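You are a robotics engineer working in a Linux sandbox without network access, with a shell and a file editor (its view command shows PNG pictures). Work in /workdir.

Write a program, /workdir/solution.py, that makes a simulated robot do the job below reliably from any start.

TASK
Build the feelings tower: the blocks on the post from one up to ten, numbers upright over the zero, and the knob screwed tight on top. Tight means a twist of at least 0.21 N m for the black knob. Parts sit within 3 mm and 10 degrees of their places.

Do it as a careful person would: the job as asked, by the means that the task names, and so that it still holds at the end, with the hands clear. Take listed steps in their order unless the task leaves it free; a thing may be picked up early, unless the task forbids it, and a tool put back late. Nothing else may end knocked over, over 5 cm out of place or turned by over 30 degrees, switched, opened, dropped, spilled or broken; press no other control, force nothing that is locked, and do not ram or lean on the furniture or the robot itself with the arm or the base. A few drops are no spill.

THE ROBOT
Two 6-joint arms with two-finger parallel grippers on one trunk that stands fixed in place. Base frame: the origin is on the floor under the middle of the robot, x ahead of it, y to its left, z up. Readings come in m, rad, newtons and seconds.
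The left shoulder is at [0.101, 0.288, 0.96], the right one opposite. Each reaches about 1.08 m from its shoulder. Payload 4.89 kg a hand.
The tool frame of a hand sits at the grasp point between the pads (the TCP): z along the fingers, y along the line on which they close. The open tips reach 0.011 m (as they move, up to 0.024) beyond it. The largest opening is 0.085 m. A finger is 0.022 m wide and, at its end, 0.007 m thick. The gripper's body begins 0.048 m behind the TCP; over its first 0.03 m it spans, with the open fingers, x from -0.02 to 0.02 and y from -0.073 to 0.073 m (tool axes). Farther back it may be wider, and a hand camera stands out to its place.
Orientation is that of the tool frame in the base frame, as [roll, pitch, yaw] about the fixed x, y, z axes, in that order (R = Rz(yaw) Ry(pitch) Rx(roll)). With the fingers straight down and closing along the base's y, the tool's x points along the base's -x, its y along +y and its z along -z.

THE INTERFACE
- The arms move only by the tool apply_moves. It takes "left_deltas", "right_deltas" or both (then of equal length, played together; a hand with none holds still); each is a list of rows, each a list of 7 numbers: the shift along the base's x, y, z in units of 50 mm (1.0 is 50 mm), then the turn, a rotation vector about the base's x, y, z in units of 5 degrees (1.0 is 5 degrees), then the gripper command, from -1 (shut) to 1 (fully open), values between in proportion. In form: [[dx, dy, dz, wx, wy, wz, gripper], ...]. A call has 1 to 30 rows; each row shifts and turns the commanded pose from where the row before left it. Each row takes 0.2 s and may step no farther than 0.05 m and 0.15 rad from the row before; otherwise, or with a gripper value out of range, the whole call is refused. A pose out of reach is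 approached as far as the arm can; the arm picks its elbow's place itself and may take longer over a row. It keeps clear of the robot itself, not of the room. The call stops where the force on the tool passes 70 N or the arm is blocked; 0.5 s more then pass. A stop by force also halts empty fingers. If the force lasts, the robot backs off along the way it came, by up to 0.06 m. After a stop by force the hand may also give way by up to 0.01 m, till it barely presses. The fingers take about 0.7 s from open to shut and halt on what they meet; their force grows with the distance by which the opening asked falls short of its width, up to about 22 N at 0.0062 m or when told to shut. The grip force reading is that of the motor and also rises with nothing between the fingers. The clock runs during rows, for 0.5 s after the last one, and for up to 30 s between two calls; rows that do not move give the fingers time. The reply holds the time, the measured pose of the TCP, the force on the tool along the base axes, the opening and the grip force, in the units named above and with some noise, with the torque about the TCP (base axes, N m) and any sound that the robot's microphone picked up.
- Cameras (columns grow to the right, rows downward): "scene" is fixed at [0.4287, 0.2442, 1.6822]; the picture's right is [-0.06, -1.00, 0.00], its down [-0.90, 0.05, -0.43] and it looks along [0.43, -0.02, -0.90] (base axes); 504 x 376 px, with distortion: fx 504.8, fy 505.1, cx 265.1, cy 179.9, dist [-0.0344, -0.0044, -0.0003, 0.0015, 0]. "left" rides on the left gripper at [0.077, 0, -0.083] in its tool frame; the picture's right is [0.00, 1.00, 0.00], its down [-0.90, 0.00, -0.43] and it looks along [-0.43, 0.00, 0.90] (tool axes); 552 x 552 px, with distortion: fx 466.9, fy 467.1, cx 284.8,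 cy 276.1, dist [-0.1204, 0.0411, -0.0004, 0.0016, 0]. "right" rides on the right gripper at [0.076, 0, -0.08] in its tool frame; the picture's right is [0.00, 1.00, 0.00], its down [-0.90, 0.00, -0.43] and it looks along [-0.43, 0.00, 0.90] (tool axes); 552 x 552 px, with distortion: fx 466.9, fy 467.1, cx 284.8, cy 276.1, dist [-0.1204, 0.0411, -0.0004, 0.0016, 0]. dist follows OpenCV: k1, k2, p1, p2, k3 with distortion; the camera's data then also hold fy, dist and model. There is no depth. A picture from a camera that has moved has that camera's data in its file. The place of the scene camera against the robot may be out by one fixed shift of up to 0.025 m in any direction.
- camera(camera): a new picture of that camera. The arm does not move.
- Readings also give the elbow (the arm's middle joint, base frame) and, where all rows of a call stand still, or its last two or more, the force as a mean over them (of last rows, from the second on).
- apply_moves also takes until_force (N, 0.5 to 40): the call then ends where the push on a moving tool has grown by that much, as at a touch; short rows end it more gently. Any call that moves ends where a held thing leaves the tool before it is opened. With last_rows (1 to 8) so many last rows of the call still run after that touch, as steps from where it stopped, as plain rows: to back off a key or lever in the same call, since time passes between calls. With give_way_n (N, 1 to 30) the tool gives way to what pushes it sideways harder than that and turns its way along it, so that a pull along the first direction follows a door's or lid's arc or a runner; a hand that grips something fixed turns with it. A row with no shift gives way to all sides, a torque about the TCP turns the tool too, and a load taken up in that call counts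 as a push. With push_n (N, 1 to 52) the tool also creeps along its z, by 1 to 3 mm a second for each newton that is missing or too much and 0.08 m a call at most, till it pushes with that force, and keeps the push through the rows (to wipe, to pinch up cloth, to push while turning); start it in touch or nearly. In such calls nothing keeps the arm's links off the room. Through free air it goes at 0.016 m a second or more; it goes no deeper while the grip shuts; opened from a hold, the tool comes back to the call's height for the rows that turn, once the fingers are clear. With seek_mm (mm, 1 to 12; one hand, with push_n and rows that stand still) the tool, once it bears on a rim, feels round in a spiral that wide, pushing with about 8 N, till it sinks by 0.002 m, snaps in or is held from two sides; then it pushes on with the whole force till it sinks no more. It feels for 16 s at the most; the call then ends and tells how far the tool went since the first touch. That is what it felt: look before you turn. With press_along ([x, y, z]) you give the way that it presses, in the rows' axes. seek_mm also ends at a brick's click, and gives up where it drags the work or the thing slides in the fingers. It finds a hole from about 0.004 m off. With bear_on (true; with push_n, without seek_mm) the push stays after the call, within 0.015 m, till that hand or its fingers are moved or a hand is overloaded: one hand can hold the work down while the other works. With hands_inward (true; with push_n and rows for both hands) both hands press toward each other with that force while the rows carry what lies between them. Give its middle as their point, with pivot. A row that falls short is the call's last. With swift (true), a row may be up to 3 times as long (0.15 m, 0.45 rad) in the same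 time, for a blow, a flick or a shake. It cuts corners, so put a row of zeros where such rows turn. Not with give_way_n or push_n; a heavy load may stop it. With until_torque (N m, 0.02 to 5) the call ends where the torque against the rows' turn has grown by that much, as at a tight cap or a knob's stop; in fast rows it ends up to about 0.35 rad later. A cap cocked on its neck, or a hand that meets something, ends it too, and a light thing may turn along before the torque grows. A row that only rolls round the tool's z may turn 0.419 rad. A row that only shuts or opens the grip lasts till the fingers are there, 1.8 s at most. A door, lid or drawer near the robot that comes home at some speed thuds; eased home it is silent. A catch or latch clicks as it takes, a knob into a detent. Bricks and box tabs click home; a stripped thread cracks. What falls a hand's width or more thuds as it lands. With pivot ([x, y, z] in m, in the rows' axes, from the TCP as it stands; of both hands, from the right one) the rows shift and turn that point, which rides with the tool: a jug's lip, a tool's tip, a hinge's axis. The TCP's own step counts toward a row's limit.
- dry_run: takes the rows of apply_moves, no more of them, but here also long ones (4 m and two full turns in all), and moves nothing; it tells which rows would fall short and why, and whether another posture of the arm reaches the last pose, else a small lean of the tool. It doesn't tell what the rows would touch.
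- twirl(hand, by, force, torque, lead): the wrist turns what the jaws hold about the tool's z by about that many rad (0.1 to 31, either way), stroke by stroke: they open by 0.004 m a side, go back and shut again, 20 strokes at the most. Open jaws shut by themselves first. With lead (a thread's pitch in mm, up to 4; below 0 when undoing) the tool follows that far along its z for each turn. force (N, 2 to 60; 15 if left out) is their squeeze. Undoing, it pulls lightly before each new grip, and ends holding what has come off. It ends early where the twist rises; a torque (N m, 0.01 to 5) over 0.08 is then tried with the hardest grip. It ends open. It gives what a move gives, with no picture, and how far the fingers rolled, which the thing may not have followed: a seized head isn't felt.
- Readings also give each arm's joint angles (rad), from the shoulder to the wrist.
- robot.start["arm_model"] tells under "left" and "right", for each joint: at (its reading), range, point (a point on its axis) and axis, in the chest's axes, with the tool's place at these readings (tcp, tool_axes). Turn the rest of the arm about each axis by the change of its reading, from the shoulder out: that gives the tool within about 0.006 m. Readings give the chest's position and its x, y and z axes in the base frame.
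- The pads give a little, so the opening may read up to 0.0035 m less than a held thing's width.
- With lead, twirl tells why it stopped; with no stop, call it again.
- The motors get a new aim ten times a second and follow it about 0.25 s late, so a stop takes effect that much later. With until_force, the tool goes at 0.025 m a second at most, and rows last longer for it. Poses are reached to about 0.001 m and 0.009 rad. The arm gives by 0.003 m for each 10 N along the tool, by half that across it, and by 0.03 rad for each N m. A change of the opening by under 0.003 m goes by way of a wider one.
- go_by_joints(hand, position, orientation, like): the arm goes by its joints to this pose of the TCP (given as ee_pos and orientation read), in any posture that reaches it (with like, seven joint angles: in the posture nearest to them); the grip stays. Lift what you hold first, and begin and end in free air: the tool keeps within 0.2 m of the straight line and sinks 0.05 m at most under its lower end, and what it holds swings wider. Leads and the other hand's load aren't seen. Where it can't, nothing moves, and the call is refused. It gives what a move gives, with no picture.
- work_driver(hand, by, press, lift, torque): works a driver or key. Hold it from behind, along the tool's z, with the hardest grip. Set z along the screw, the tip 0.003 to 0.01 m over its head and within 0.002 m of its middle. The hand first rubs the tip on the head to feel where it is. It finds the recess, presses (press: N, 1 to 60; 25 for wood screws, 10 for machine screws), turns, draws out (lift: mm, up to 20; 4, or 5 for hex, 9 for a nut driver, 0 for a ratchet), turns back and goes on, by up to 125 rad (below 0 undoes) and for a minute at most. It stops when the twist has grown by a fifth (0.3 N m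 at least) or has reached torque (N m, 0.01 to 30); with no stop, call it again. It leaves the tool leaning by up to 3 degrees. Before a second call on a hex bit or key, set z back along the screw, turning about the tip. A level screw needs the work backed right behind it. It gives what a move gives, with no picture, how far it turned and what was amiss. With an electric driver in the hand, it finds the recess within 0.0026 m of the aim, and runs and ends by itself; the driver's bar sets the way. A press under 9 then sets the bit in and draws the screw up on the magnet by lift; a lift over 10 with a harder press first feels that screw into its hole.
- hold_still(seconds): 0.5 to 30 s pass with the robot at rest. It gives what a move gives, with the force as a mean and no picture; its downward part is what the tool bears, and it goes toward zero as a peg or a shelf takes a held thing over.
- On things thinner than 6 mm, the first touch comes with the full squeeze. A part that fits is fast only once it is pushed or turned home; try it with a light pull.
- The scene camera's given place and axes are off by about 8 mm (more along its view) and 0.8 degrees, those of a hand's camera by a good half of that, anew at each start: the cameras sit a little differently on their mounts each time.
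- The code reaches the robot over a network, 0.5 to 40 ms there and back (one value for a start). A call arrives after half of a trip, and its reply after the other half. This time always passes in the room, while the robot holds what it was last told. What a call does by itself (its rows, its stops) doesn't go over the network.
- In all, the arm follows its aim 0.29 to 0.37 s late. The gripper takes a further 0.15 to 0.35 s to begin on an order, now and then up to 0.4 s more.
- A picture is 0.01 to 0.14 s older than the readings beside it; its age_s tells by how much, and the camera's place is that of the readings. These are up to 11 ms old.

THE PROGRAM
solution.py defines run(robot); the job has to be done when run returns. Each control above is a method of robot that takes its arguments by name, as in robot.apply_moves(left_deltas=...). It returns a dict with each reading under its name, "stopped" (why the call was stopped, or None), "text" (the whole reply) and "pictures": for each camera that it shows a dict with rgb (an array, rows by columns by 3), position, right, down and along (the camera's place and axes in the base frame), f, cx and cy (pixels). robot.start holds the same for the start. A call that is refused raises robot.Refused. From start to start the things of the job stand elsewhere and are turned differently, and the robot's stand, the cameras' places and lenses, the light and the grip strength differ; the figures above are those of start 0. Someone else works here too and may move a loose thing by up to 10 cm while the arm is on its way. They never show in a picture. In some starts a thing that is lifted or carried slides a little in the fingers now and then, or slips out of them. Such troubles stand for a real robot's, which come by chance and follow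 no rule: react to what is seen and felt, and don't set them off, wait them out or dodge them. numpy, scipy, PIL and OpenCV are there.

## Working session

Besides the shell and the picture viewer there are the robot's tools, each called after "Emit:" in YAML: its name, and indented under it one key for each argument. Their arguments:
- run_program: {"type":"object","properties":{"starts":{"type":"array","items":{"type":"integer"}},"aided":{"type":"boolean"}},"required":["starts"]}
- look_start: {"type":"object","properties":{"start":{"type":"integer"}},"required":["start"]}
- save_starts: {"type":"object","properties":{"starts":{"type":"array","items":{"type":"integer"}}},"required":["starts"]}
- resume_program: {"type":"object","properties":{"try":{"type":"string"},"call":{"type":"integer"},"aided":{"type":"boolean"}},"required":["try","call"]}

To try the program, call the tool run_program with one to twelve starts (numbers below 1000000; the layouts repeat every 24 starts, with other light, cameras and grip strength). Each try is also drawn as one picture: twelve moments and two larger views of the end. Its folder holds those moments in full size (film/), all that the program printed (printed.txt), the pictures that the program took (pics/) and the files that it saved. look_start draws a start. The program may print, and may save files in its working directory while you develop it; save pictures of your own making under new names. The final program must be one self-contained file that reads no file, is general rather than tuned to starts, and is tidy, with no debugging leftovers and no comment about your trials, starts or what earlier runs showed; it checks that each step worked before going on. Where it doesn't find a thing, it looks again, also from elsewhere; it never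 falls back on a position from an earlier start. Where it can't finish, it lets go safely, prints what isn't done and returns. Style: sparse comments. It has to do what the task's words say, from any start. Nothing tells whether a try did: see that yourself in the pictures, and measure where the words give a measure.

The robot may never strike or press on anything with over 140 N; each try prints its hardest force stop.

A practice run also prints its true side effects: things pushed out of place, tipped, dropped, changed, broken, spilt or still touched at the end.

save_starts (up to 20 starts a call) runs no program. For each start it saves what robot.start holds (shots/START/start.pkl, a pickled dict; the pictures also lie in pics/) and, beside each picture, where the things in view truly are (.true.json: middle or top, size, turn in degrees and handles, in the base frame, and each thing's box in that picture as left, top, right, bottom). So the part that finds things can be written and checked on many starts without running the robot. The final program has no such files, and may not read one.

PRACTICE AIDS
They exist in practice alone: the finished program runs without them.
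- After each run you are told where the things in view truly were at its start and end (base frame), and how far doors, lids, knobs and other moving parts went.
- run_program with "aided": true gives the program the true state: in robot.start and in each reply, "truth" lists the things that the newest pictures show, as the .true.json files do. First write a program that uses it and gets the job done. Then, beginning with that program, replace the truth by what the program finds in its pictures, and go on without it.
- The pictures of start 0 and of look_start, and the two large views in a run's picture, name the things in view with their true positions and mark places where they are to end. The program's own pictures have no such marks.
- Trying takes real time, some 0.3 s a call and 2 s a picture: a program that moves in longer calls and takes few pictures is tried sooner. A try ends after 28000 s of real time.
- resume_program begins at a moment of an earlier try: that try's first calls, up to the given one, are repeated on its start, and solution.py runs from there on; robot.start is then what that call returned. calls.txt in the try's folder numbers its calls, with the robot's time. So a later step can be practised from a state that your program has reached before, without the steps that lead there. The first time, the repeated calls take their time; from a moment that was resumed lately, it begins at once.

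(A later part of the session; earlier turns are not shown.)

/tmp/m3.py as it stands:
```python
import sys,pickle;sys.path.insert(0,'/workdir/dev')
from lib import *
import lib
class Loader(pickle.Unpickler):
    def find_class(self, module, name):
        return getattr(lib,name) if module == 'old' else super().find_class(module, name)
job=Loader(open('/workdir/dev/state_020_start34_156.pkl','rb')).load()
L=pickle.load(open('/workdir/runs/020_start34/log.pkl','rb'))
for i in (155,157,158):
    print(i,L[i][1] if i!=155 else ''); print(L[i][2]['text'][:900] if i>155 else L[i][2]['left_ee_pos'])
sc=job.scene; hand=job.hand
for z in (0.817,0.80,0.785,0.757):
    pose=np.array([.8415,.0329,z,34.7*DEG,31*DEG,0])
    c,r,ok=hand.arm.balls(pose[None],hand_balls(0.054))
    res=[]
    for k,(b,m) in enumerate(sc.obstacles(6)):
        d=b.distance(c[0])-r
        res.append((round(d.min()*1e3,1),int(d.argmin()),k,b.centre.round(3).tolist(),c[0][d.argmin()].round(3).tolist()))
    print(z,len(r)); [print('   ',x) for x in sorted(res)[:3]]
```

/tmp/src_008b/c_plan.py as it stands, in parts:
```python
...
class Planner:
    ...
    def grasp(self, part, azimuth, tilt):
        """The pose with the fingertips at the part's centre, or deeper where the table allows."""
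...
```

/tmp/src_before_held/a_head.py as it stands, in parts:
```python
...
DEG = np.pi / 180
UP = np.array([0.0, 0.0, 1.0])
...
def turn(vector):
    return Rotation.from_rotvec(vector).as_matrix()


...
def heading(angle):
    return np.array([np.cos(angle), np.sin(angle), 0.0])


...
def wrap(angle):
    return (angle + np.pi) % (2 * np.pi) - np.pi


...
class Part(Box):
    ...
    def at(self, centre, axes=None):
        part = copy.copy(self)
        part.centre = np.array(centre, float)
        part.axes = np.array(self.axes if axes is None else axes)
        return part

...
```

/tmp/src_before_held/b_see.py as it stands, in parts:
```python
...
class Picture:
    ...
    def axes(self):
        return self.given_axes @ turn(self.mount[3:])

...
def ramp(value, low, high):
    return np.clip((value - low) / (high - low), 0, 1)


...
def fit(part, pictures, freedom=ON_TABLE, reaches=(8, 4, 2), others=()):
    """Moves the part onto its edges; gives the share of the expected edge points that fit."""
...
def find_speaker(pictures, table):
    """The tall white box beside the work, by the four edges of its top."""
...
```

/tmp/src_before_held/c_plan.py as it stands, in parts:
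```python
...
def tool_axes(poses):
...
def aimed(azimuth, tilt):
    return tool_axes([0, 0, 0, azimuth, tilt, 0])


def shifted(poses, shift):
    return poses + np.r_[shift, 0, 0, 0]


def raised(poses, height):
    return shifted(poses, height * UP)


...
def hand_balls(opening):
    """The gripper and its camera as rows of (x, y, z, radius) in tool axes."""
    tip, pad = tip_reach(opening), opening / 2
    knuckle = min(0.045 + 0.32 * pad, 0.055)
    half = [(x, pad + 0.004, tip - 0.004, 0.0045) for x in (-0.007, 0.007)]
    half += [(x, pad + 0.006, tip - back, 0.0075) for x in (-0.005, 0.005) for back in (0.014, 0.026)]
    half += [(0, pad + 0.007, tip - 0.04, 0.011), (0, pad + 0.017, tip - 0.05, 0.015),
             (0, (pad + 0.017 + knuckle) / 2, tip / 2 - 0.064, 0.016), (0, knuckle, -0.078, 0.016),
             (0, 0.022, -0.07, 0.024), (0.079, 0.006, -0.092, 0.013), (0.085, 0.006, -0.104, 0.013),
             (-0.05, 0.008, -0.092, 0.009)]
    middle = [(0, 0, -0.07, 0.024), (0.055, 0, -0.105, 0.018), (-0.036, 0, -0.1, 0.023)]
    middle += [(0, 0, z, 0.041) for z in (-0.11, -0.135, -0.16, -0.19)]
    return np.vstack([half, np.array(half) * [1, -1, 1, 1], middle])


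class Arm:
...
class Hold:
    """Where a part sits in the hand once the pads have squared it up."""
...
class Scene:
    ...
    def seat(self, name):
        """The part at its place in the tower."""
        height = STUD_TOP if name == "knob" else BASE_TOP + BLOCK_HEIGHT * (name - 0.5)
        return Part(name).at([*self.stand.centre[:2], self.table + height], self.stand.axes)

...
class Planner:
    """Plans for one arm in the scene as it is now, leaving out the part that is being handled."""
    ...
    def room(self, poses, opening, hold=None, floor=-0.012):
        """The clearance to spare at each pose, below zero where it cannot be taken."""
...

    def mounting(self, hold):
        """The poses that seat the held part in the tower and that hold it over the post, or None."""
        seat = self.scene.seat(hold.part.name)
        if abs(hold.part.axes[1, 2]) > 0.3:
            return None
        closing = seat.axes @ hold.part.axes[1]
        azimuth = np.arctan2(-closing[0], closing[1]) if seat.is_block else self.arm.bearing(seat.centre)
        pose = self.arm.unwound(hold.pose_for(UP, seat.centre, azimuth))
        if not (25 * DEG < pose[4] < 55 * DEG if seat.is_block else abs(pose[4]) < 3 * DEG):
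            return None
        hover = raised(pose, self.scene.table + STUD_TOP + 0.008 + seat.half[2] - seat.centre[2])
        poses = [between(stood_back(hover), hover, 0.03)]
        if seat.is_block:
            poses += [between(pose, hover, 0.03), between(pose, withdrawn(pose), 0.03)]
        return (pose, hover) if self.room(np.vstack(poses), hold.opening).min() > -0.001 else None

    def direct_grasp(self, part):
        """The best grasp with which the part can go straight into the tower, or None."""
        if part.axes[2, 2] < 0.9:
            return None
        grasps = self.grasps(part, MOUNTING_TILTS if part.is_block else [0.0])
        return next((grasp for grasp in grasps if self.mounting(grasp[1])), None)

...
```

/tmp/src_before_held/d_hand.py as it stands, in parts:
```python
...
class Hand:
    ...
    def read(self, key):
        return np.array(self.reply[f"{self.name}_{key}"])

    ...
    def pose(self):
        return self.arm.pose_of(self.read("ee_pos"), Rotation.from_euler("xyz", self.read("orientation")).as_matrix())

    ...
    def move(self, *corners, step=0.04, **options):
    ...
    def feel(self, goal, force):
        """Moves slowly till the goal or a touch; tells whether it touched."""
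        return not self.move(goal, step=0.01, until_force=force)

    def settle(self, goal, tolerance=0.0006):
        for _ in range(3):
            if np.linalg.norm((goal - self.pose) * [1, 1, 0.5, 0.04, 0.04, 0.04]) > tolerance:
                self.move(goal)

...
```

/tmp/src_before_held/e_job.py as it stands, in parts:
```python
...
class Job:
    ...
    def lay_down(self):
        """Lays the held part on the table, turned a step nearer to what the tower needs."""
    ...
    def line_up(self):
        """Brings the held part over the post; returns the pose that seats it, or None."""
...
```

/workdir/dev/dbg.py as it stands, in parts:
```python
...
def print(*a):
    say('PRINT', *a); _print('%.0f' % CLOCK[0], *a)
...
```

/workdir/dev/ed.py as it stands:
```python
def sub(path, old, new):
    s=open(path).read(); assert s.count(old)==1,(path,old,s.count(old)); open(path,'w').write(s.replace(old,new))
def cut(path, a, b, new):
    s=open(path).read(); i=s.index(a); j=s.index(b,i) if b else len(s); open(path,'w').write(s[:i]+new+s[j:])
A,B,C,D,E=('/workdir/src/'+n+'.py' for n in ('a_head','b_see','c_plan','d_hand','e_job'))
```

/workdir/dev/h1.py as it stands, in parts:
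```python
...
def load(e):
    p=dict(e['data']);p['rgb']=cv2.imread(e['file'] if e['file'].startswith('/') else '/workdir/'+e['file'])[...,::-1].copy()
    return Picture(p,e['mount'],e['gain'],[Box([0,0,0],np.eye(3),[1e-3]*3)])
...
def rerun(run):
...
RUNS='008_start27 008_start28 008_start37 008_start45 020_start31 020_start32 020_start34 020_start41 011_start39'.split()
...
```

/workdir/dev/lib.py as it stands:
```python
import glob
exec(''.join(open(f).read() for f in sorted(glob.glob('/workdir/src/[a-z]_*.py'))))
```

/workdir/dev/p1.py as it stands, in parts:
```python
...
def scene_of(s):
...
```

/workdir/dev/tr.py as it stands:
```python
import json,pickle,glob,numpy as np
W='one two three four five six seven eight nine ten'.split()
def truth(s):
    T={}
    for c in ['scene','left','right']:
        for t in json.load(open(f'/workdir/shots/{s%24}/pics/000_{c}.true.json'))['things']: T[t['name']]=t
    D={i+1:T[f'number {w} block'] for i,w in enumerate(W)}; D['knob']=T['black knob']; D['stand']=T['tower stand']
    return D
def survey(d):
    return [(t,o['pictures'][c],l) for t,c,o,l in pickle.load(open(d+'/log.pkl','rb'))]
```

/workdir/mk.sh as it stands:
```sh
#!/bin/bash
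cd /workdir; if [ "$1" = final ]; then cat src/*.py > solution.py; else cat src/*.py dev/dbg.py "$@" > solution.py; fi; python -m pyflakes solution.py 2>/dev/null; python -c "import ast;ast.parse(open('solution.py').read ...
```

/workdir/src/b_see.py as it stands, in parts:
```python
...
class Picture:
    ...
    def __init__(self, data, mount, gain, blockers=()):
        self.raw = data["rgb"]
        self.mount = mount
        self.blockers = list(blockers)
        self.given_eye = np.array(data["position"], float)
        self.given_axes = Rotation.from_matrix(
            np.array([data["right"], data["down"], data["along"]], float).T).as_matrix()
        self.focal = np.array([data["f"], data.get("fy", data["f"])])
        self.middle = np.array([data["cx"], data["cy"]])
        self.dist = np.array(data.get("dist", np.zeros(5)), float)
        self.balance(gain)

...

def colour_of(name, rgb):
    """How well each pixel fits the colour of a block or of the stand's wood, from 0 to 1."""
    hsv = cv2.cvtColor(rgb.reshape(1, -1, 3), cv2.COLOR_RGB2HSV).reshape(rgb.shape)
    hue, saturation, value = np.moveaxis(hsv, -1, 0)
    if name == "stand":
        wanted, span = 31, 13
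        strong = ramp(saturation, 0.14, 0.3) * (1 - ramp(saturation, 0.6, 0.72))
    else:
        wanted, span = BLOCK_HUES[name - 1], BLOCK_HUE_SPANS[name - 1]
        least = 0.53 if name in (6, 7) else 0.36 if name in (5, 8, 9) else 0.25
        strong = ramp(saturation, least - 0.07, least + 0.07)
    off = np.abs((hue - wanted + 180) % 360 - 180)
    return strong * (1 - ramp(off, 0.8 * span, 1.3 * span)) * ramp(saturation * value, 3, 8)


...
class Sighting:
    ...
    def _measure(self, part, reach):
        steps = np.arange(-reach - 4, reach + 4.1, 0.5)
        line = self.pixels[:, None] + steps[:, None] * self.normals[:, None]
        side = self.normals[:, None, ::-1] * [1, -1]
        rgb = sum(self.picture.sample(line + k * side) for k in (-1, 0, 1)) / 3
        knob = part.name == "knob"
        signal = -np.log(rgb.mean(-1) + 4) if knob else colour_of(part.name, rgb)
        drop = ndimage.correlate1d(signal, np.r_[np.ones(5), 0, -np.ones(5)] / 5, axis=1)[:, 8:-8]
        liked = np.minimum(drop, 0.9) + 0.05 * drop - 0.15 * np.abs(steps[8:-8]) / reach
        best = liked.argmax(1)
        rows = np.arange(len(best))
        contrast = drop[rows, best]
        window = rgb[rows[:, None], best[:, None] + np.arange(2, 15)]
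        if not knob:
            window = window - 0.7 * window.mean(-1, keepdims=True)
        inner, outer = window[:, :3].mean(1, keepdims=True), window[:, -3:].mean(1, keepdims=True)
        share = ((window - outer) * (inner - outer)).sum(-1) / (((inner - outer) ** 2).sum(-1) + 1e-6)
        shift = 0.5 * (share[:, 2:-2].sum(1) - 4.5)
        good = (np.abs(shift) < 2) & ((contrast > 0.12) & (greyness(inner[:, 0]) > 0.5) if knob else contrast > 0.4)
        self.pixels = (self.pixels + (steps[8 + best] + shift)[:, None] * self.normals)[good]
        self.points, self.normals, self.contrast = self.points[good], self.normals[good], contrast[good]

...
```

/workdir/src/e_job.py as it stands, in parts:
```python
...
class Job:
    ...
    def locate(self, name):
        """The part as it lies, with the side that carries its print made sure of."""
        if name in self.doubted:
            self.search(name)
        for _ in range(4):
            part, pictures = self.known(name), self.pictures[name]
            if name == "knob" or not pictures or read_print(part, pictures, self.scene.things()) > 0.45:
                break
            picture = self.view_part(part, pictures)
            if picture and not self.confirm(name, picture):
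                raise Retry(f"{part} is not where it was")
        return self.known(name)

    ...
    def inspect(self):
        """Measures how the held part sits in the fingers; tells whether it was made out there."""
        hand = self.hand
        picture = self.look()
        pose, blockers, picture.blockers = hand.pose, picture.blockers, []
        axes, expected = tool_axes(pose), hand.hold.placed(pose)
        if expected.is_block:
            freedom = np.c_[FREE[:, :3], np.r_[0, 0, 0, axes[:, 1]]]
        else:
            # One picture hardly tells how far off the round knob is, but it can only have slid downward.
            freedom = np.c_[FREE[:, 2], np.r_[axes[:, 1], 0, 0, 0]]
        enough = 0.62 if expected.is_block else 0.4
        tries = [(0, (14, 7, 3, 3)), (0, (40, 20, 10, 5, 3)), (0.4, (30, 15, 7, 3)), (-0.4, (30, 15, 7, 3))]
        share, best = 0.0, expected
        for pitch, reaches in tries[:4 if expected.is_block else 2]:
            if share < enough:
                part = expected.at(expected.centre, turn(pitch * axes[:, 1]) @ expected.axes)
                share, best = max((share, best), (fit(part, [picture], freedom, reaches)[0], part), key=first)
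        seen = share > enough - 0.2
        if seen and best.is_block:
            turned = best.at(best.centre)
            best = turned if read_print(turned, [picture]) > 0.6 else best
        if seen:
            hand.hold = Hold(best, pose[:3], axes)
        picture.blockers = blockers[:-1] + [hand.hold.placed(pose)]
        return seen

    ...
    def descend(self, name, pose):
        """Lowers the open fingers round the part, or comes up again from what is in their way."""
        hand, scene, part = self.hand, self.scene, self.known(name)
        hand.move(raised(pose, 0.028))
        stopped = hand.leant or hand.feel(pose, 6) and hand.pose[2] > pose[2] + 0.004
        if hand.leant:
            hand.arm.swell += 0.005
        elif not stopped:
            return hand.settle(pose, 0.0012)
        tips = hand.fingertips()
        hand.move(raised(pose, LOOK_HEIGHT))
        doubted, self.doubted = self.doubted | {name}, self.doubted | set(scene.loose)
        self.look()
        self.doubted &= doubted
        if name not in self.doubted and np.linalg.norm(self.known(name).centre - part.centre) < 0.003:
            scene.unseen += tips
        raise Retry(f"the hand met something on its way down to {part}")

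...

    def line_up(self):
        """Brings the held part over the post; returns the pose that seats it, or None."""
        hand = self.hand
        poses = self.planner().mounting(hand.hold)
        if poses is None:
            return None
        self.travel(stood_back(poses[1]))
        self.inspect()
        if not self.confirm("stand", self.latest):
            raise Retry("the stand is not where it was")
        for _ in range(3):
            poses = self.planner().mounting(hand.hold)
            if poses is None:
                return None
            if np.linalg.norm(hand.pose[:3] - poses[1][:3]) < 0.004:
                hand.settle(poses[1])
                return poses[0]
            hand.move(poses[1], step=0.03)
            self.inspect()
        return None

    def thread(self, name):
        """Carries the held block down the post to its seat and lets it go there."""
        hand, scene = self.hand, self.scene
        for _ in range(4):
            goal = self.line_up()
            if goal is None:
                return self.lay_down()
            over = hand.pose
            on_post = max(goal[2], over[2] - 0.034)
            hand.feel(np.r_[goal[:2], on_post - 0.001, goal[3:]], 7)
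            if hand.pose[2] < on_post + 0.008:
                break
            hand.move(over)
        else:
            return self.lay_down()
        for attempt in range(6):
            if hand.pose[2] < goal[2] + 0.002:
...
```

View /tmp/o.png

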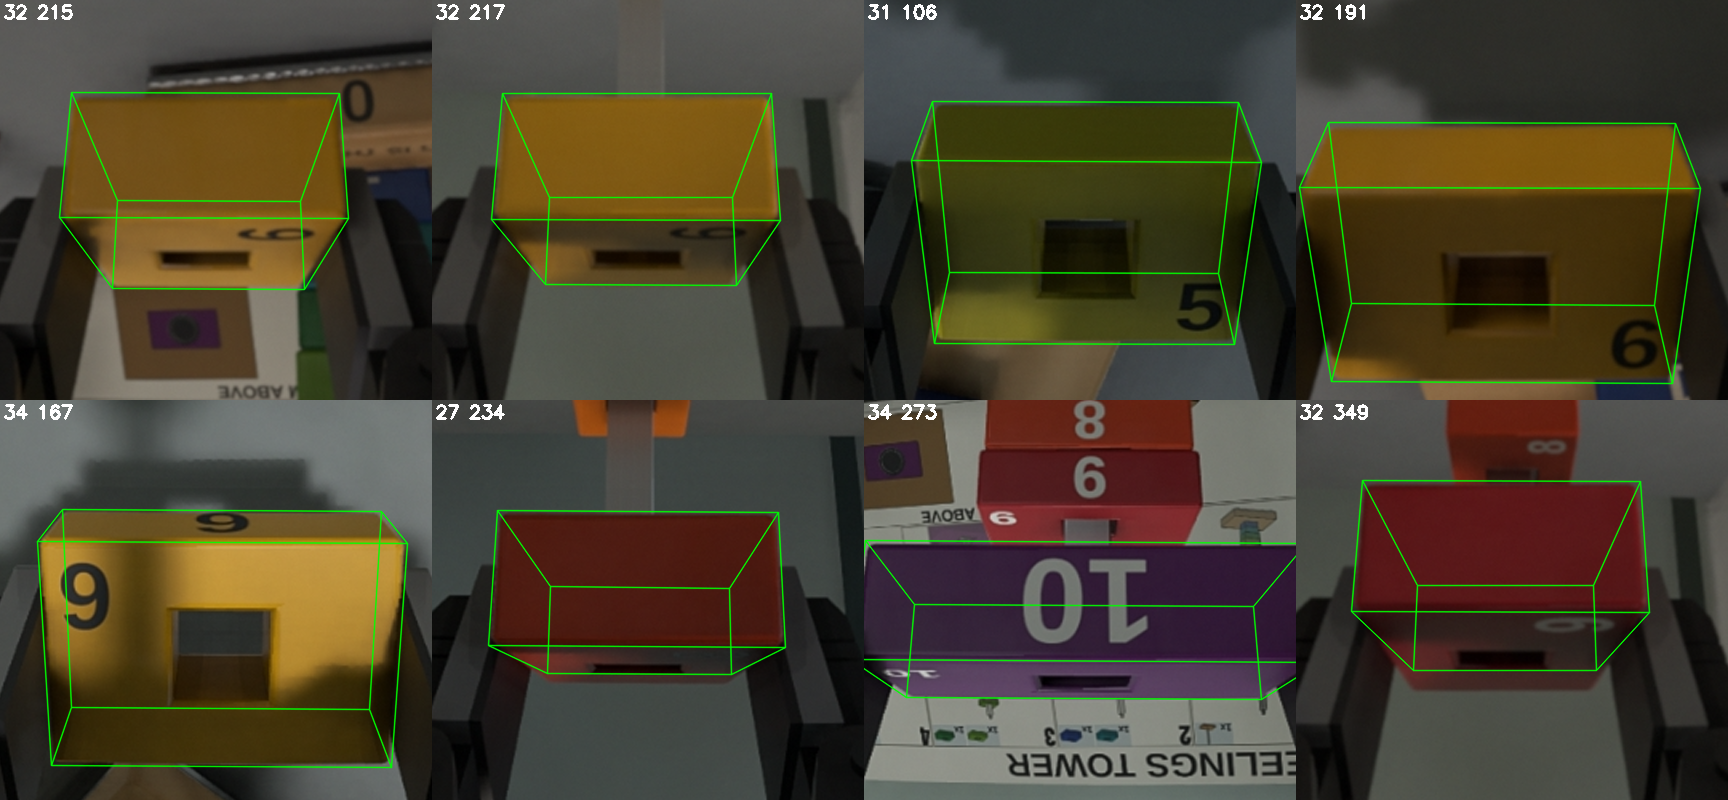

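```bash
cd /workdir && python - <<'E'
exec(open('dev/ed.py').read())
sub(B,'''def colour_of(name, rgb):
    """How well each pixel fits the colour of a block or of the stand's wood, from 0 to 1."""''',
'''def colour_of(name, rgb, glare=0.0):
    """How well each pixel fits the colour of a block or of the stand's wood, from 0 to 1.

    Glare is what the colour still counts where it is washed out."""''')
sub(B,'''    return strong * (1 - ramp(off, 0.8 * span, 1.3 * span)) * ramp(saturation * value, 3, 8)
''','''    fitting = strong * (1 - ramp(off, 0.8 * span, 1.3 * span)) * ramp(saturation * value, 3, 8)
    if not glare:
        return fitting
    washed_out = ramp(saturation, 0.12, 0.24) * (1 - ramp(off, 22, 33)) * ramp(saturation * value, 1.5, 4)
    return (1 - glare) * fitting + glare * washed_out
''')
sub(B,'''colour_of(part.name, rgb)
        drop''','''colour_of(part.name, rgb, self.picture.glare)
        drop''')
sub(B,'''        self.blockers = list(blockers)
''','''        self.blockers = list(blockers)
        self.glare = 0.0
''')
cut(E,'''        enough = 0.62 if expected.is_block else 0.4
''','''        if seen and best.is_block:''','''        enough = 0.62 if expected.is_block else 0.4
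        tries = [(0, (14, 7, 3, 3)), (0, (40, 20, 10, 5, 3)), (0.4, (30, 15, 7, 3)), (-0.4, (30, 15, 7, 3))]
        share, best = 0.0, expected
        for pitch, reaches in tries[:4 if expected.is_block else 2]:
            for picture.glare in (0.55, 0.0) * int(share < enough):
                part = expected.at(expected.centre, turn(pitch * axes[:, 1]) @ expected.axes)
                share, best = max((share, best), (fit(part, [picture], freedom, reaches)[0], part), key=first)
        seen = share > enough - 0.2
''')
E
cat > /tmp/h3.py <<'E'
import sys;sys.path.insert(0,'/workdir/dev')
from h1 import *
allr=[]
for run in RUNS: allr+=[e for e in rerun(run) if not(run=='020_start32' and e['call']>420)]
pickle.dump(allr,open('/tmp/allr.pkl','wb'))
ok=[e for e in allr if e['run'] not in('011_start39',) and not (e['name']==1 and e['call']<23) and (e['run'][-2:],e['call']) not in (('28',97),('41',203))]
D=np.array([[*(tool_axes(e['pose'])@e['d'])@np.array([heading(e['pose'][3]),UP]).T,e['dp']] for e in ok])
print('rms h,v,p',np.sqrt((D**2).mean(0)).round(2),'share %.2f'%np.mean([e['share'] for e in ok]),'min %.2f'%min(e['share'] for e in ok),
      [(e['run'][-2:],e['call'],e['name'],*d.round(1).tolist()) for e,d in zip(ok,D) if abs(d[0])>1.2 or abs(d[2])>2],flush=True)
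for e in allr:
    if e['run']=='020_start34' and e['name']==1 or e['run']=='020_start32' and e['name']==9 and e['call']<365: print(e['call'],e['d'].round(1),round(e['dp'],1),round(e['share'],2))
E
OMP_NUM_THREADS=1 python /tmp/h3.py
```

```text
rms h,v,p [0.44 0.3  0.35] share 0.88 min 0.67 [('32', 335, 9, 1.2, -0.4, 0.3), ('32', 360, 9, 1.3, -0.6, 0.4), ('34', 24, 1, -3.7, 0.1, 0.9), ('34', 46, 1, -1.5, -0.1, 0.4), ('34', 271, 10, 0.6, -0.8, 2.7), ('34', 273, 10, 0.0, 1.0, -2.1)]
311 [-0.6 -0.1  0.3] 0.9 0.95
322 [-0.4  0.1  0. ] -0.1 0.89
324 [-0.1  0.4  0.4] 0.3 0.85
335 [-0.7 -0.9  1. ] 0.3 0.9
347 [-0.5  0.3  0.6] 0.3 0.91
349 [ 0.3 -0.   0. ] -0.1 0.86
360 [-0.6 -0.   1.3] 0.4 0.92
362 [ 0.1 -0.4 -0.2] -0.1 0.87
20 [-6.4  0.5  5.4] 0.0 0.96
22 [ 1.4 -0.4 -1.7] 0.9 0.83
24 [ 2.5  0.5 -2.8] 0.9 0.76
31 [ 0.1  0.3 -0.2] 0.1 0.76
33 [-0.4 -0.4 -0.1] -0.1 0.77
39 [-0.3  0.4  0.7] -0.1 0.76
41 [-0.2 -0.3 -0.4] -0.0 0.78
46 [ 1.1  0.5 -1. ] 0.4 0.77
48 [-0.6 -0.5  0.5] -0.3 0.8
64 [ 0.1  1.  -0.7] 0.0 0.87
66 [-0.1 -0.4  0.6] 0.1 0.88
68 [-0.3  0.   0.1] 0.1 0.87
```

```bash
cd /workdir && cat dev/p1.py
```

```text
import sys;sys.path.insert(0,'dev')
from lib import *; from tr import *; import time,pickle
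OFF=dict(enumerate([0,.05,0,.05,.05,.05,0,.05,.05,.05,0,.05,0,.1,.05,.05,.15,.05,.05,.05,0,.05,.05,.15]))
def scene_of(s):
    T=truth(s);sc=Scene();o=OFF[s]
    for n,t in T.items():
        p=Part(n);p=p.at([*t['centre'][:2],.73+p.rise()],yawed(t['yaw']*DEG))
        if n=='stand': sc.stand=p
        else: sc.loose[n]=p
    sc.wall=.568+o;sc.speaker=Box([.857,-.083+o,.73+.0625],np.eye(3),SPEAKER_SIZE)
    c,ax=pickle.load(open('/workdir/dev/sheets.pkl','rb'))[s];sc.sheet=Box(c+[.003,0,0],ax,(.2,.46,.34))
    return sc
def rest_balls(arm,pose):
    c,r,_=arm.balls(pose[None],hand_balls(.085));return c[0,r>.01],r[r>.01]
def play(sc,st,names,cur=None):
    arm=Arm(st,'left');R=Arm(st,'right');out=[];cur=np.array([.8,.2,1.03,-90*DEG,10*DEG,0]) if cur is None else cur
    def go(goal,op,hold=None):
        nonlocal cur
        if Planner(sc,arm).route(cur,goal,op,hold) is None: out.append('NOROUTE')
        cur=goal
    for n in names:
        for k in range(9):
            P=Planner(sc,arm,n);part=sc.loose[n];g=P.best_grasp(part)
            if not g:
                go(LEFT_REST,.085);shifts=P.shifts(part)[:2];shifts+=[.028*unit(x) for x in shifts];best=(-.003,None)
                for shift,a,top in itertools.product(shifts,(arm,R),(0,1)):
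                    room,p,e=Planner(sc,a,n,None if a is arm else rest_balls(arm,LEFT_REST)).stroke(part,shift,top);best=max(best,(room,(a,p,e,shift,top)),key=first)
                    if room>.0025: break
                if not best[1]: out.append(f'{n}:NOGRASP({len(shifts)})');break
                a,p,e,shift,top=best[1]
                if a is arm: go(raised(p,.025),0);cur=raised(e,.025)
                elif Planner(sc,R,None,rest_balls(arm,LEFT_REST)).route(RIGHT_REST,raised(p,.025),0) is None: out.append('NOROUTE-R')
                part.centre=part.centre+shift
                if a is R and Planner(sc,R,n,rest_balls(arm,LEFT_REST)).route(raised(e,.025),RIGHT_REST,0) is None: out.append('NOROUTE-RB')
                out.append('%s%s(%s|%s|%.1f)'%('LR'[a is R],('PUSH','DRAW')[top],' '.join('%.0f'%v for v in p[3:]/DEG),(shift[:2]*100).round().astype(int),best[0]*1e3));continue
            pose,hold=g;go(raised(pose,LOOK_HEIGHT),hold.opening);del sc.loose[n];hold=Hold(hold.placed(pose),pose[:3],tool_axes(pose));m=P.mounting(hold)
            if m:
                go(stood_back(m[1]),hold.width,hold);cur=withdrawn(m[0]) if n!='knob' else raised(m[0],.035);out.append(f'{n}');break
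            l=P.laying([hold],part.centre)
            if not l: out.append('NOLAY');break
            go(raised(l[1],.03),hold.width,hold);cur=raised(l[1],LOOK_HEIGHT);sc.loose[n]=hold.placed(l[1]);out.append(f'[{pose[3]/DEG:.0f}/{pose[4]/DEG:.0f} {np.linalg.norm(sc.loose[n].centre-part.centre)*100:.0f}cm]')
        else: out.append('LOOP')
        sc.loose.pop(n,None)
        if n!='knob': sc.stacked=n
    go(LEFT_REST,0)
    return out
if __name__=='__main__':
  for s in map(int,sys.argv[1:]) if sys.argv[1:] else range(24):
    t0=time.time();out=play(scene_of(s),pickle.load(open(f'shots/{s}/start.pkl','rb')),list(range(1,11))+['knob'])
    print(s,'t%.1f'%(time.time()-t0),' '.join(out),flush=True)
def why(P,pose,op,n=1):
    c,r,ok=P.arm.balls(pose[None],hand_balls(op));c=c[0];out=[]
    for i,(b,m) in enumerate(P.scene.obstacles(n)):
        d=b.distance(c)-r-m
        if d.min()<.006: out.append((getattr(b,'name',None) or (b.half*2).round(2).tolist(),int(d.argmin()),round(d.min()*1e3)))
    return out
```

```bash
cd /workdir && cat > /tmp/m5.py <<'E'
import sys;sys.path.insert(0,'dev')
from p1 import *
for s in range(24):
    sc=scene_of(s);arm=Arm(pickle.load(open(f'shots/{s}/start.pkl','rb')),'left');line='%2d %s yaw %4.0f '%(s,sc.stand.centre[:2].round(3),sc.stand.yaw/DEG)
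    for n in (1,5,9):
        for k in range(1,n+1): sc.loose.pop(k,None)
        sc.stacked=n-1;P=Planner(sc,arm);seat=sc.seat(n);line+=' | %d:'%n
        for q in range(4):
            az=seat.yaw+q*np.pi/2;ok=[]
            for t in range(26,55):
                ax=aimed(az,t*DEG);h=Hold(seat,seat.centre-.0226*ax[:,2],ax)
                if P.mounting(h): ok.append(t)
            if ok: line+=' %4.0f:%d-%d'%(wrap(az)/DEG,ok[0],ok[-1])
    print(line)
E
OMP_NUM_THREADS=1 python /tmp/m5.py
```

```text
 0 [0.808 0.182] yaw  -97  | 1:   -7:33-54   83:33-49 | 5:   -7:29-54   83:29-49 | 9:   -7:26-54   83:26-49
 1 [0.837 0.175] yaw -178  | 1:  -88:33-38    2:33-54 | 5:  -88:29-38    2:29-54 | 9:  -88:26-38    2:26-54
 2 [0.806 0.146] yaw    4  | 1:    4:33-54 | 5:    4:29-54  -86:29-31 | 9:    4:26-54  -86:26-31
 3 [0.808 0.234] yaw  -90  | 1:    0:33-54   90:33-42 | 5:    0:29-54   90:29-46 | 9:    0:26-54   90:26-46
 4 [0.793 0.202] yaw  -94  | 1:   -4:33-54   86:33-46 | 5:  -94:29-31   -4:29-54   86:29-54 | 9:  -94:26-31   -4:26-54   86:26-54
 5 [0.824 0.22 ] yaw  -80  | 1:   10:33-54 | 5:   10:29-54 | 9:  -80:26-28   10:26-54
 6 [0.805 0.16 ] yaw  -90  | 1:    0:33-54 | 5:    0:29-54 | 9:  -90:26-27    0:26-54
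 7 [0.809 0.24 ] yaw  -92  | 1:   -2:33-54   88:33-48 | 5:   -2:29-54   88:29-54 | 9:   -2:26-54   88:26-54
 8 [0.798 0.215] yaw  -87  | 1:    3:33-54   93:33-37 | 5:    3:29-54   93:29-37 | 9:  -87:26-28    3:26-54   93:26-37
 9 [0.808 0.203] yaw -174  | 1:    6:33-54 | 5:  -84:29-32    6:29-54 | 9:  -84:26-32    6:26-54
10 [0.788 0.166] yaw  -95  | 1:   -5:33-54   85:33-41 | 5:   -5:29-54   85:29-45 | 9:  -95:26-26   -5:26-54   85:26-45
11 [0.816 0.261] yaw -142  | 1:   38:33-54 | 5:  -52:29-30   38:29-54 | 9:  -52:26-30   38:26-54
12 [0.808 0.198] yaw   95  | 1:    5:33-54 | 5:    5:29-54 | 9:    5:26-54
13 [0.85  0.287] yaw  -67  | 1:   23:33-54 | 5:  -67:29-30   23:29-54 | 9:  -67:26-30   23:26-54
14 [0.788 0.214] yaw  -75  | 1:   15:33-54 | 5:  -75:29-31   15:29-54 | 9:  -75:26-31   15:26-54
15 [0.875 0.225] yaw   18  | 1:   18:33-54 | 5:   18:29-54 | 9:   18:26-54  -72:26-28
16 [0.81  0.302] yaw  -90  | 1:  -90:33-37    0:33-54   90:33-39 | 5:  -90:29-37    0:29-54   90:29-54 | 9:  -90:26-37    0:26-54   90:26-54
17 [0.796 0.204] yaw  -90  | 1:    0:33-54   90:33-39 | 5:  -90:29-31    0:29-54   90:29-42 | 9:  -90:26-31    0:26-54   90:26-42
18 [0.811 0.224] yaw  156  | 1:  -24:33-54   66:33-54 | 5: -114:29-30  -24:29-54   66:29-54 | 9: -114:26-30  -24:26-54   66:26-54
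19 [0.871 0.221] yaw   -3  | 1:   -3:33-54 | 5:   -3:29-54 | 9:   -3:26-54  -93:26-26
20 [0.805 0.16 ] yaw  -90  | 1:    0:33-54 | 5:    0:29-54 | 9:  -90:26-27    0:26-54
21 [0.897 0.192] yaw -172  | 1:  -82:33-34    8:33-54 | 5:  -82:29-34    8:29-54 | 9:  -82:26-34    8:26-54
22 [0.809 0.235] yaw -101  | 1:  -11:33-54   79:33-54 | 5:  -11:29-54   79:29-54 | 9:  -11:26-54   79:26-54
23 [0.797 0.307] yaw -175  | 1:  -85:33-36    5:33-54   95:33-39 | 5:  -85:29-36    5:29-54   95:29-54 | 9:  -85:26-36    5:26-54   95:26-54
```

```bash
cd /workdir && python - <<'E'
exec(open('dev/ed.py').read())
sub(C,'''    def mounting(self, hold):
        """The poses that seat the held part in the tower and that hold it over the post, or None."""''',
'''    def mounting(self, hold, tilts=(0.0,)):
        """The poses that seat the held part in the tower and that hold it over the post, or None.

        There has to be room also with the hand tilted further by each of the tilts."""''')
sub(C,'''        return (pose, hover) if self.room(np.vstack(poses), hold.opening).min() > -0.001 else None
''','''        poses = np.vstack([leg + [0, 0, 0, 0, tilt, 0] for leg in poses for tilt in tilts])
        return (pose, hover) if self.room(poses, hold.opening).min() > -0.001 else None
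''')
sub(C,'''if self.mounting(grasp[1])), None)''','''if self.mounting(grasp[1], (-4 * DEG, 4 * DEG))), None)''')
sub(C,'''    half += [(0, pad + 0.007, tip - 0.04, 0.011), (0, pad + 0.017, tip - 0.05, 0.015),
             (0, (pad + 0.017 + knuckle) / 2, tip / 2 - 0.064, 0.016), (0, knuckle, -0.078, 0.016),
             (0, 0.022''','''    half += [(x, y, z, 0.015) for x in (-0.006, 0.006)
             for y, z in (((pad + 0.017 + knuckle) / 2, tip / 2 - 0.064), (knuckle, -0.078))]
    half += [(0, pad + 0.007, tip - 0.04, 0.011), (0, pad + 0.017, tip - 0.05, 0.015),
             (0, 0.022''')
sub(E,'''        hand.move(raised(pose, 0.028))
        stopped = hand.leant or hand.feel(pose, 6) and hand.pose[2] > pose[2] + 0.004
''','''        stopped = (hand.feel(raised(pose, 0.035), 8) or hand.leant
                   or hand.feel(pose, 6) and hand.pose[2] > pose[2] + 0.004)
''')
cut(E,'''        for _ in range(4):
            goal = self.line_up()
''','''            over = hand.pose
''','''        for further in (0, 0, 0.0027, -0.0027, 0.0054, -0.0054):
            goal = self.line_up(further)
            if goal is None:
                return self.lay_down()
''')
sub(E,'''    def line_up(self):
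        """Brings the held part over the post; returns the pose that seats it, or None."""''','''    def line_up(self, further=0.0):
        """Brings the held part over the post, or that much further on; returns the pose that seats it, or None."""''')
sub(E,'''                hand.settle(poses[1])
                return poses[0]
''','''                goal, hover = shifted(np.array(poses), further * heading(poses[0][3]))
                hand.settle(hover)
                return goal
''')
E
grep -n "def hand_balls" -A16 src/c_plan.py; OMP_NUM_THREADS=1 python dev/p1.py
```

```text
57:def hand_balls(opening):
58-    """The gripper and its camera as rows of (x, y, z, radius) in tool axes."""
59-    tip, pad = tip_reach(opening), opening / 2
60-    knuckle = min(0.045 + 0.32 * pad, 0.055)
61-    half = [(x, pad + 0.004, tip - 0.004, 0.0045) for x in (-0.007, 0.007)]
62-    half += [(x, pad + 0.006, tip - back, 0.0075) for x in (-0.005, 0.005) for back in (0.014, 0.026)]
63-    half += [(x, y, z, 0.015) for x in (-0.006, 0.006)
64-             for y, z in (((pad + 0.017 + knuckle) / 2, tip / 2 - 0.064), (knuckle, -0.078))]
65-    half += [(0, pad + 0.007, tip - 0.04, 0.011), (0, pad + 0.017, tip - 0.05, 0.015),
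66-             (0, 0.022, -0.07, 0.024), (0.079, 0.006, -0.092, 0.013), (0.085, 0.006, -0.104, 0.013),
67-             (-0.05, 0.008, -0.092, 0.009)]
68-    middle = [(0, 0, -0.07, 0.024), (0.055, 0, -0.105, 0.018), (-0.036, 0, -0.1, 0.023)]
69-    middle += [(0, 0, z, 0.041) for z in (-0.11, -0.135, -0.16, -0.19)]
70-    return np.vstack([half, np.array(half) * [1, -1, 1, 1], middle])
71-
72-
73-class Arm:
0 t5.9 1 [70/40 6cm] 2 3 4 5 [17/31 16cm] 6 7 [6/8 4cm] 8 [39/0 1cm] 9 10 knob
1 t9.5 [-5/16 1cm] 1 [-1/0 1cm] 2 [77/40 6cm] 3 [-27/0 0cm] 4 [-105/-8 2cm] 5 [-84/8 20cm] 6 7 [5/0 2cm] 8 9 10 knob
2 t8.8 [-4/40 4cm] 1 [-19/0 3cm] 2 [-10/0 1cm] 3 4 [-64/-16 1cm] 5 [30/0 2cm] 6 7 8 9 [-10/0 1cm] 10 knob
3 t9.5 [-59/-8 0cm] 1 [31/0 2cm] 2 3 4 5 [-41/31 13cm] 6 7 [68/0 1cm] 8 [13/0 1cm] 9 10 [76/24 9cm] knob
4 t54.2 RPUSH(-144 -20 12|[-1  2]|-1.9) LDRAW(-95 24 0|[-1  3]|3.1) [105/-61 19cm] 1 [-22/-16 1cm] 2 [14/0 1cm] 3 4 5 6 7 [5/24 1cm] 8 9 10 knob
5 t11.4 [-57/16 1cm] 1 [76/31 5cm] 2 [6/0 1cm] 3 [16/0 6cm] 4 [39/0 1cm] 5 6 [-91/0 3cm] 7 [-86/31 20cm] 8 [97/8 1cm] 9 10 knob
6 t6.3 [-16/0 1cm] 1 [39/0 2cm] 2 [-6/0 1cm] 3 4 [-21/0 1cm] 5 [5/16 2cm] 6 [73/31 1cm] 7 [-0/0 3cm] 8 [77/24 5cm] 9 10 knob
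7 t5.2 [-12/40 6cm] 1 [80/0 2cm] 2 3 4 [-76/0 1cm] 5 6 7 8 [98/16 2cm] 9 10 knob
8 t11.9 [-10/40 19cm] 1 [52/-8 3cm] 2 [1/0 1cm] 3 [-0/0 5cm] 4 [-16/0 3cm] 5 [-8/0 4cm] 6 [4/0 1cm] 7 [-34/8 1cm] 8 [-4/0 2cm] 9 10 [-14/24 7cm] knob
9 t7.4 [-66/40 3cm] 1 [74/-8 11cm] 2 3 4 [96/24 1cm] 5 [-8/40 25cm] 6 7 8 9 10 knob
10 t6.0 1 2 3 4 5 [125/-16 6cm] 6 [20/0 0cm] 7 8 [45/0 0cm] 9 10 knob
11 t15.2 [-55/16 7cm] 1 [9/0 2cm] 2 3 [-16/31 5cm] 4 [96/40 2cm] 5 [-21/40 22cm] 6 [-6/0 1cm] 7 [-19/0 3cm] 8 [-50/-40 1cm] 9 10 knob
12 t13.2 [-84/31 5cm] 1 [-45/31 6cm] 2 [-28/0 2cm] 3 [11/0 4cm] 4 [-25/-16 1cm] 5 [-7/31 23cm] 6 [67/8 2cm] 7 [11/0 1cm] 8 [-38/0 1cm] 9 [-36/0 1cm] 10 knob
13 t5.6 [-18/0 1cm] 1 2 [22/0 1cm] 3 [-79/0 0cm] 4 5 6 [40/0 0cm] 7 8 9 10 [47/8 6cm] knob
14 t11.3 1 2 3 [-26/-8 0cm] 4 [-4/-16 1cm] 5 [-25/-8 1cm] 6 7 [49/0 2cm] 8 [-1/50 2cm] 9 10 knob
15 t14.3 LDRAW(130 -55 4|[-1  4]|6.7) [-48/31 19cm] 1 [-75/-8 1cm] 2 3 4 5 6 [-111/-50 30cm] 7 [30/0 2cm] 8 [-16/0 1cm] 9 10 knob
16 t7.1 1 2 3 4 5 [-102/16 1cm] 6 7 8 [82/24 1cm] 9 10 [20/16 5cm] knob
17 t9.0 [9/0 19cm] 1 [5/0 3cm] 2 3 4 5 [-47/0 2cm] 6 7 8 9 10 knob
18 t14.2 LDRAW(142 -54 3|[0 4]|8.0) 1 2 [49/0 1cm] 3 4 [34/31 1cm] 5 [-35/16 6cm] 6 7 8 9 10 [67/40 12cm] knob
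19 t11.3 [-70/16 11cm] 1 2 3 4 5 [-16/24 27cm] 6 7 [-0/0 1cm] 8 [-127/-24 12cm] 9 10 [43/16 6cm] knob
20 t11.7 [-87/0 1cm] 1 [86/40 8cm] 2 [-13/-8 3cm] 3 [13/-8 0cm] 4 5 6 [29/40 1cm] 7 8 [-90/-8 2cm] 9 10 [86/24 11cm] knob
21 t14.0 1 [23/0 1cm] 2 [39/8 6cm] 3 [-29/0 0cm] 4 5 6 [-65/-31 1cm] 7 [-39/24 15cm] 8 9 [-94/0 3cm] 10 knob
22 t8.3 [-18/40 6cm] 1 2 [74/0 3cm] 3 4 5 [46/-8 3cm] 6 [-68/-40 0cm] 7 8 9 10 knob
23 t5.9 [-39/0 1cm] 1 2 3 4 5 6 7 [-46/24 2cm] 8 9 10 [88/24 7cm] knob
```

```bash
cd /workdir && sed -i 's/^for i in (155,157,158):/for i in ():/' /tmp/m3.py && OMP_NUM_THREADS=1 python /tmp/m3.py && cat > /tmp/m6.py <<'E'
exec(open('/tmp/m3.py').read().split("for i in (")[0])
pics=job.pictures[10][:6]
print(len(pics),job.scene.speaker.centre, find_speaker(pics,job.scene.table).centre, job.scene.table)
E
python /tmp/m6.py
```

```text
0.817 58
    (np.float64(15.1), 24, 15, [0.858, -0.09, 0.792], [0.842, -0.026, 0.86])
    (np.float64(33.8), 41, 5, [0.789, 0.165, 0.853], [0.716, 0.142, 0.995])
    (np.float64(51.6), 1, 11, [0.789, 0.165, 0.747], [0.826, 0.06, 0.799])
0.8 58
    (np.float64(5.9), 25, 15, [0.858, -0.09, 0.792], [0.835, -0.037, 0.864])
    (np.float64(25.4), 41, 5, [0.789, 0.165, 0.853], [0.716, 0.142, 0.978])
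    (np.float64(39.4), 0, 11, [0.789, 0.165, 0.747], [0.836, 0.067, 0.79])
0.785 58
    (np.float64(3.5), 25, 15, [0.858, -0.09, 0.792], [0.835, -0.037, 0.849])
    (np.float64(20.6), 41, 5, [0.789, 0.165, 0.853], [0.716, 0.142, 0.963])
    (np.float64(30.0), 0, 11, [0.789, 0.165, 0.747], [0.836, 0.067, 0.775])
0.757 58
    (np.float64(3.5), 25, 15, [0.858, -0.09, 0.792], [0.835, -0.037, 0.821])
    (np.float64(18.9), 41, 5, [0.789, 0.165, 0.853], [0.716, 0.142, 0.935])
    (np.float64(25.0), 2, 11, [0.789, 0.165, 0.747], [0.829, 0.064, 0.754])
6 [ 0.8575     -0.0905      0.79165635] [ 0.8575     -0.0905      0.79212812] 0.729628121502292
```

```bash
cd /workdir && ./mk.sh
```

```text
(no output)
```

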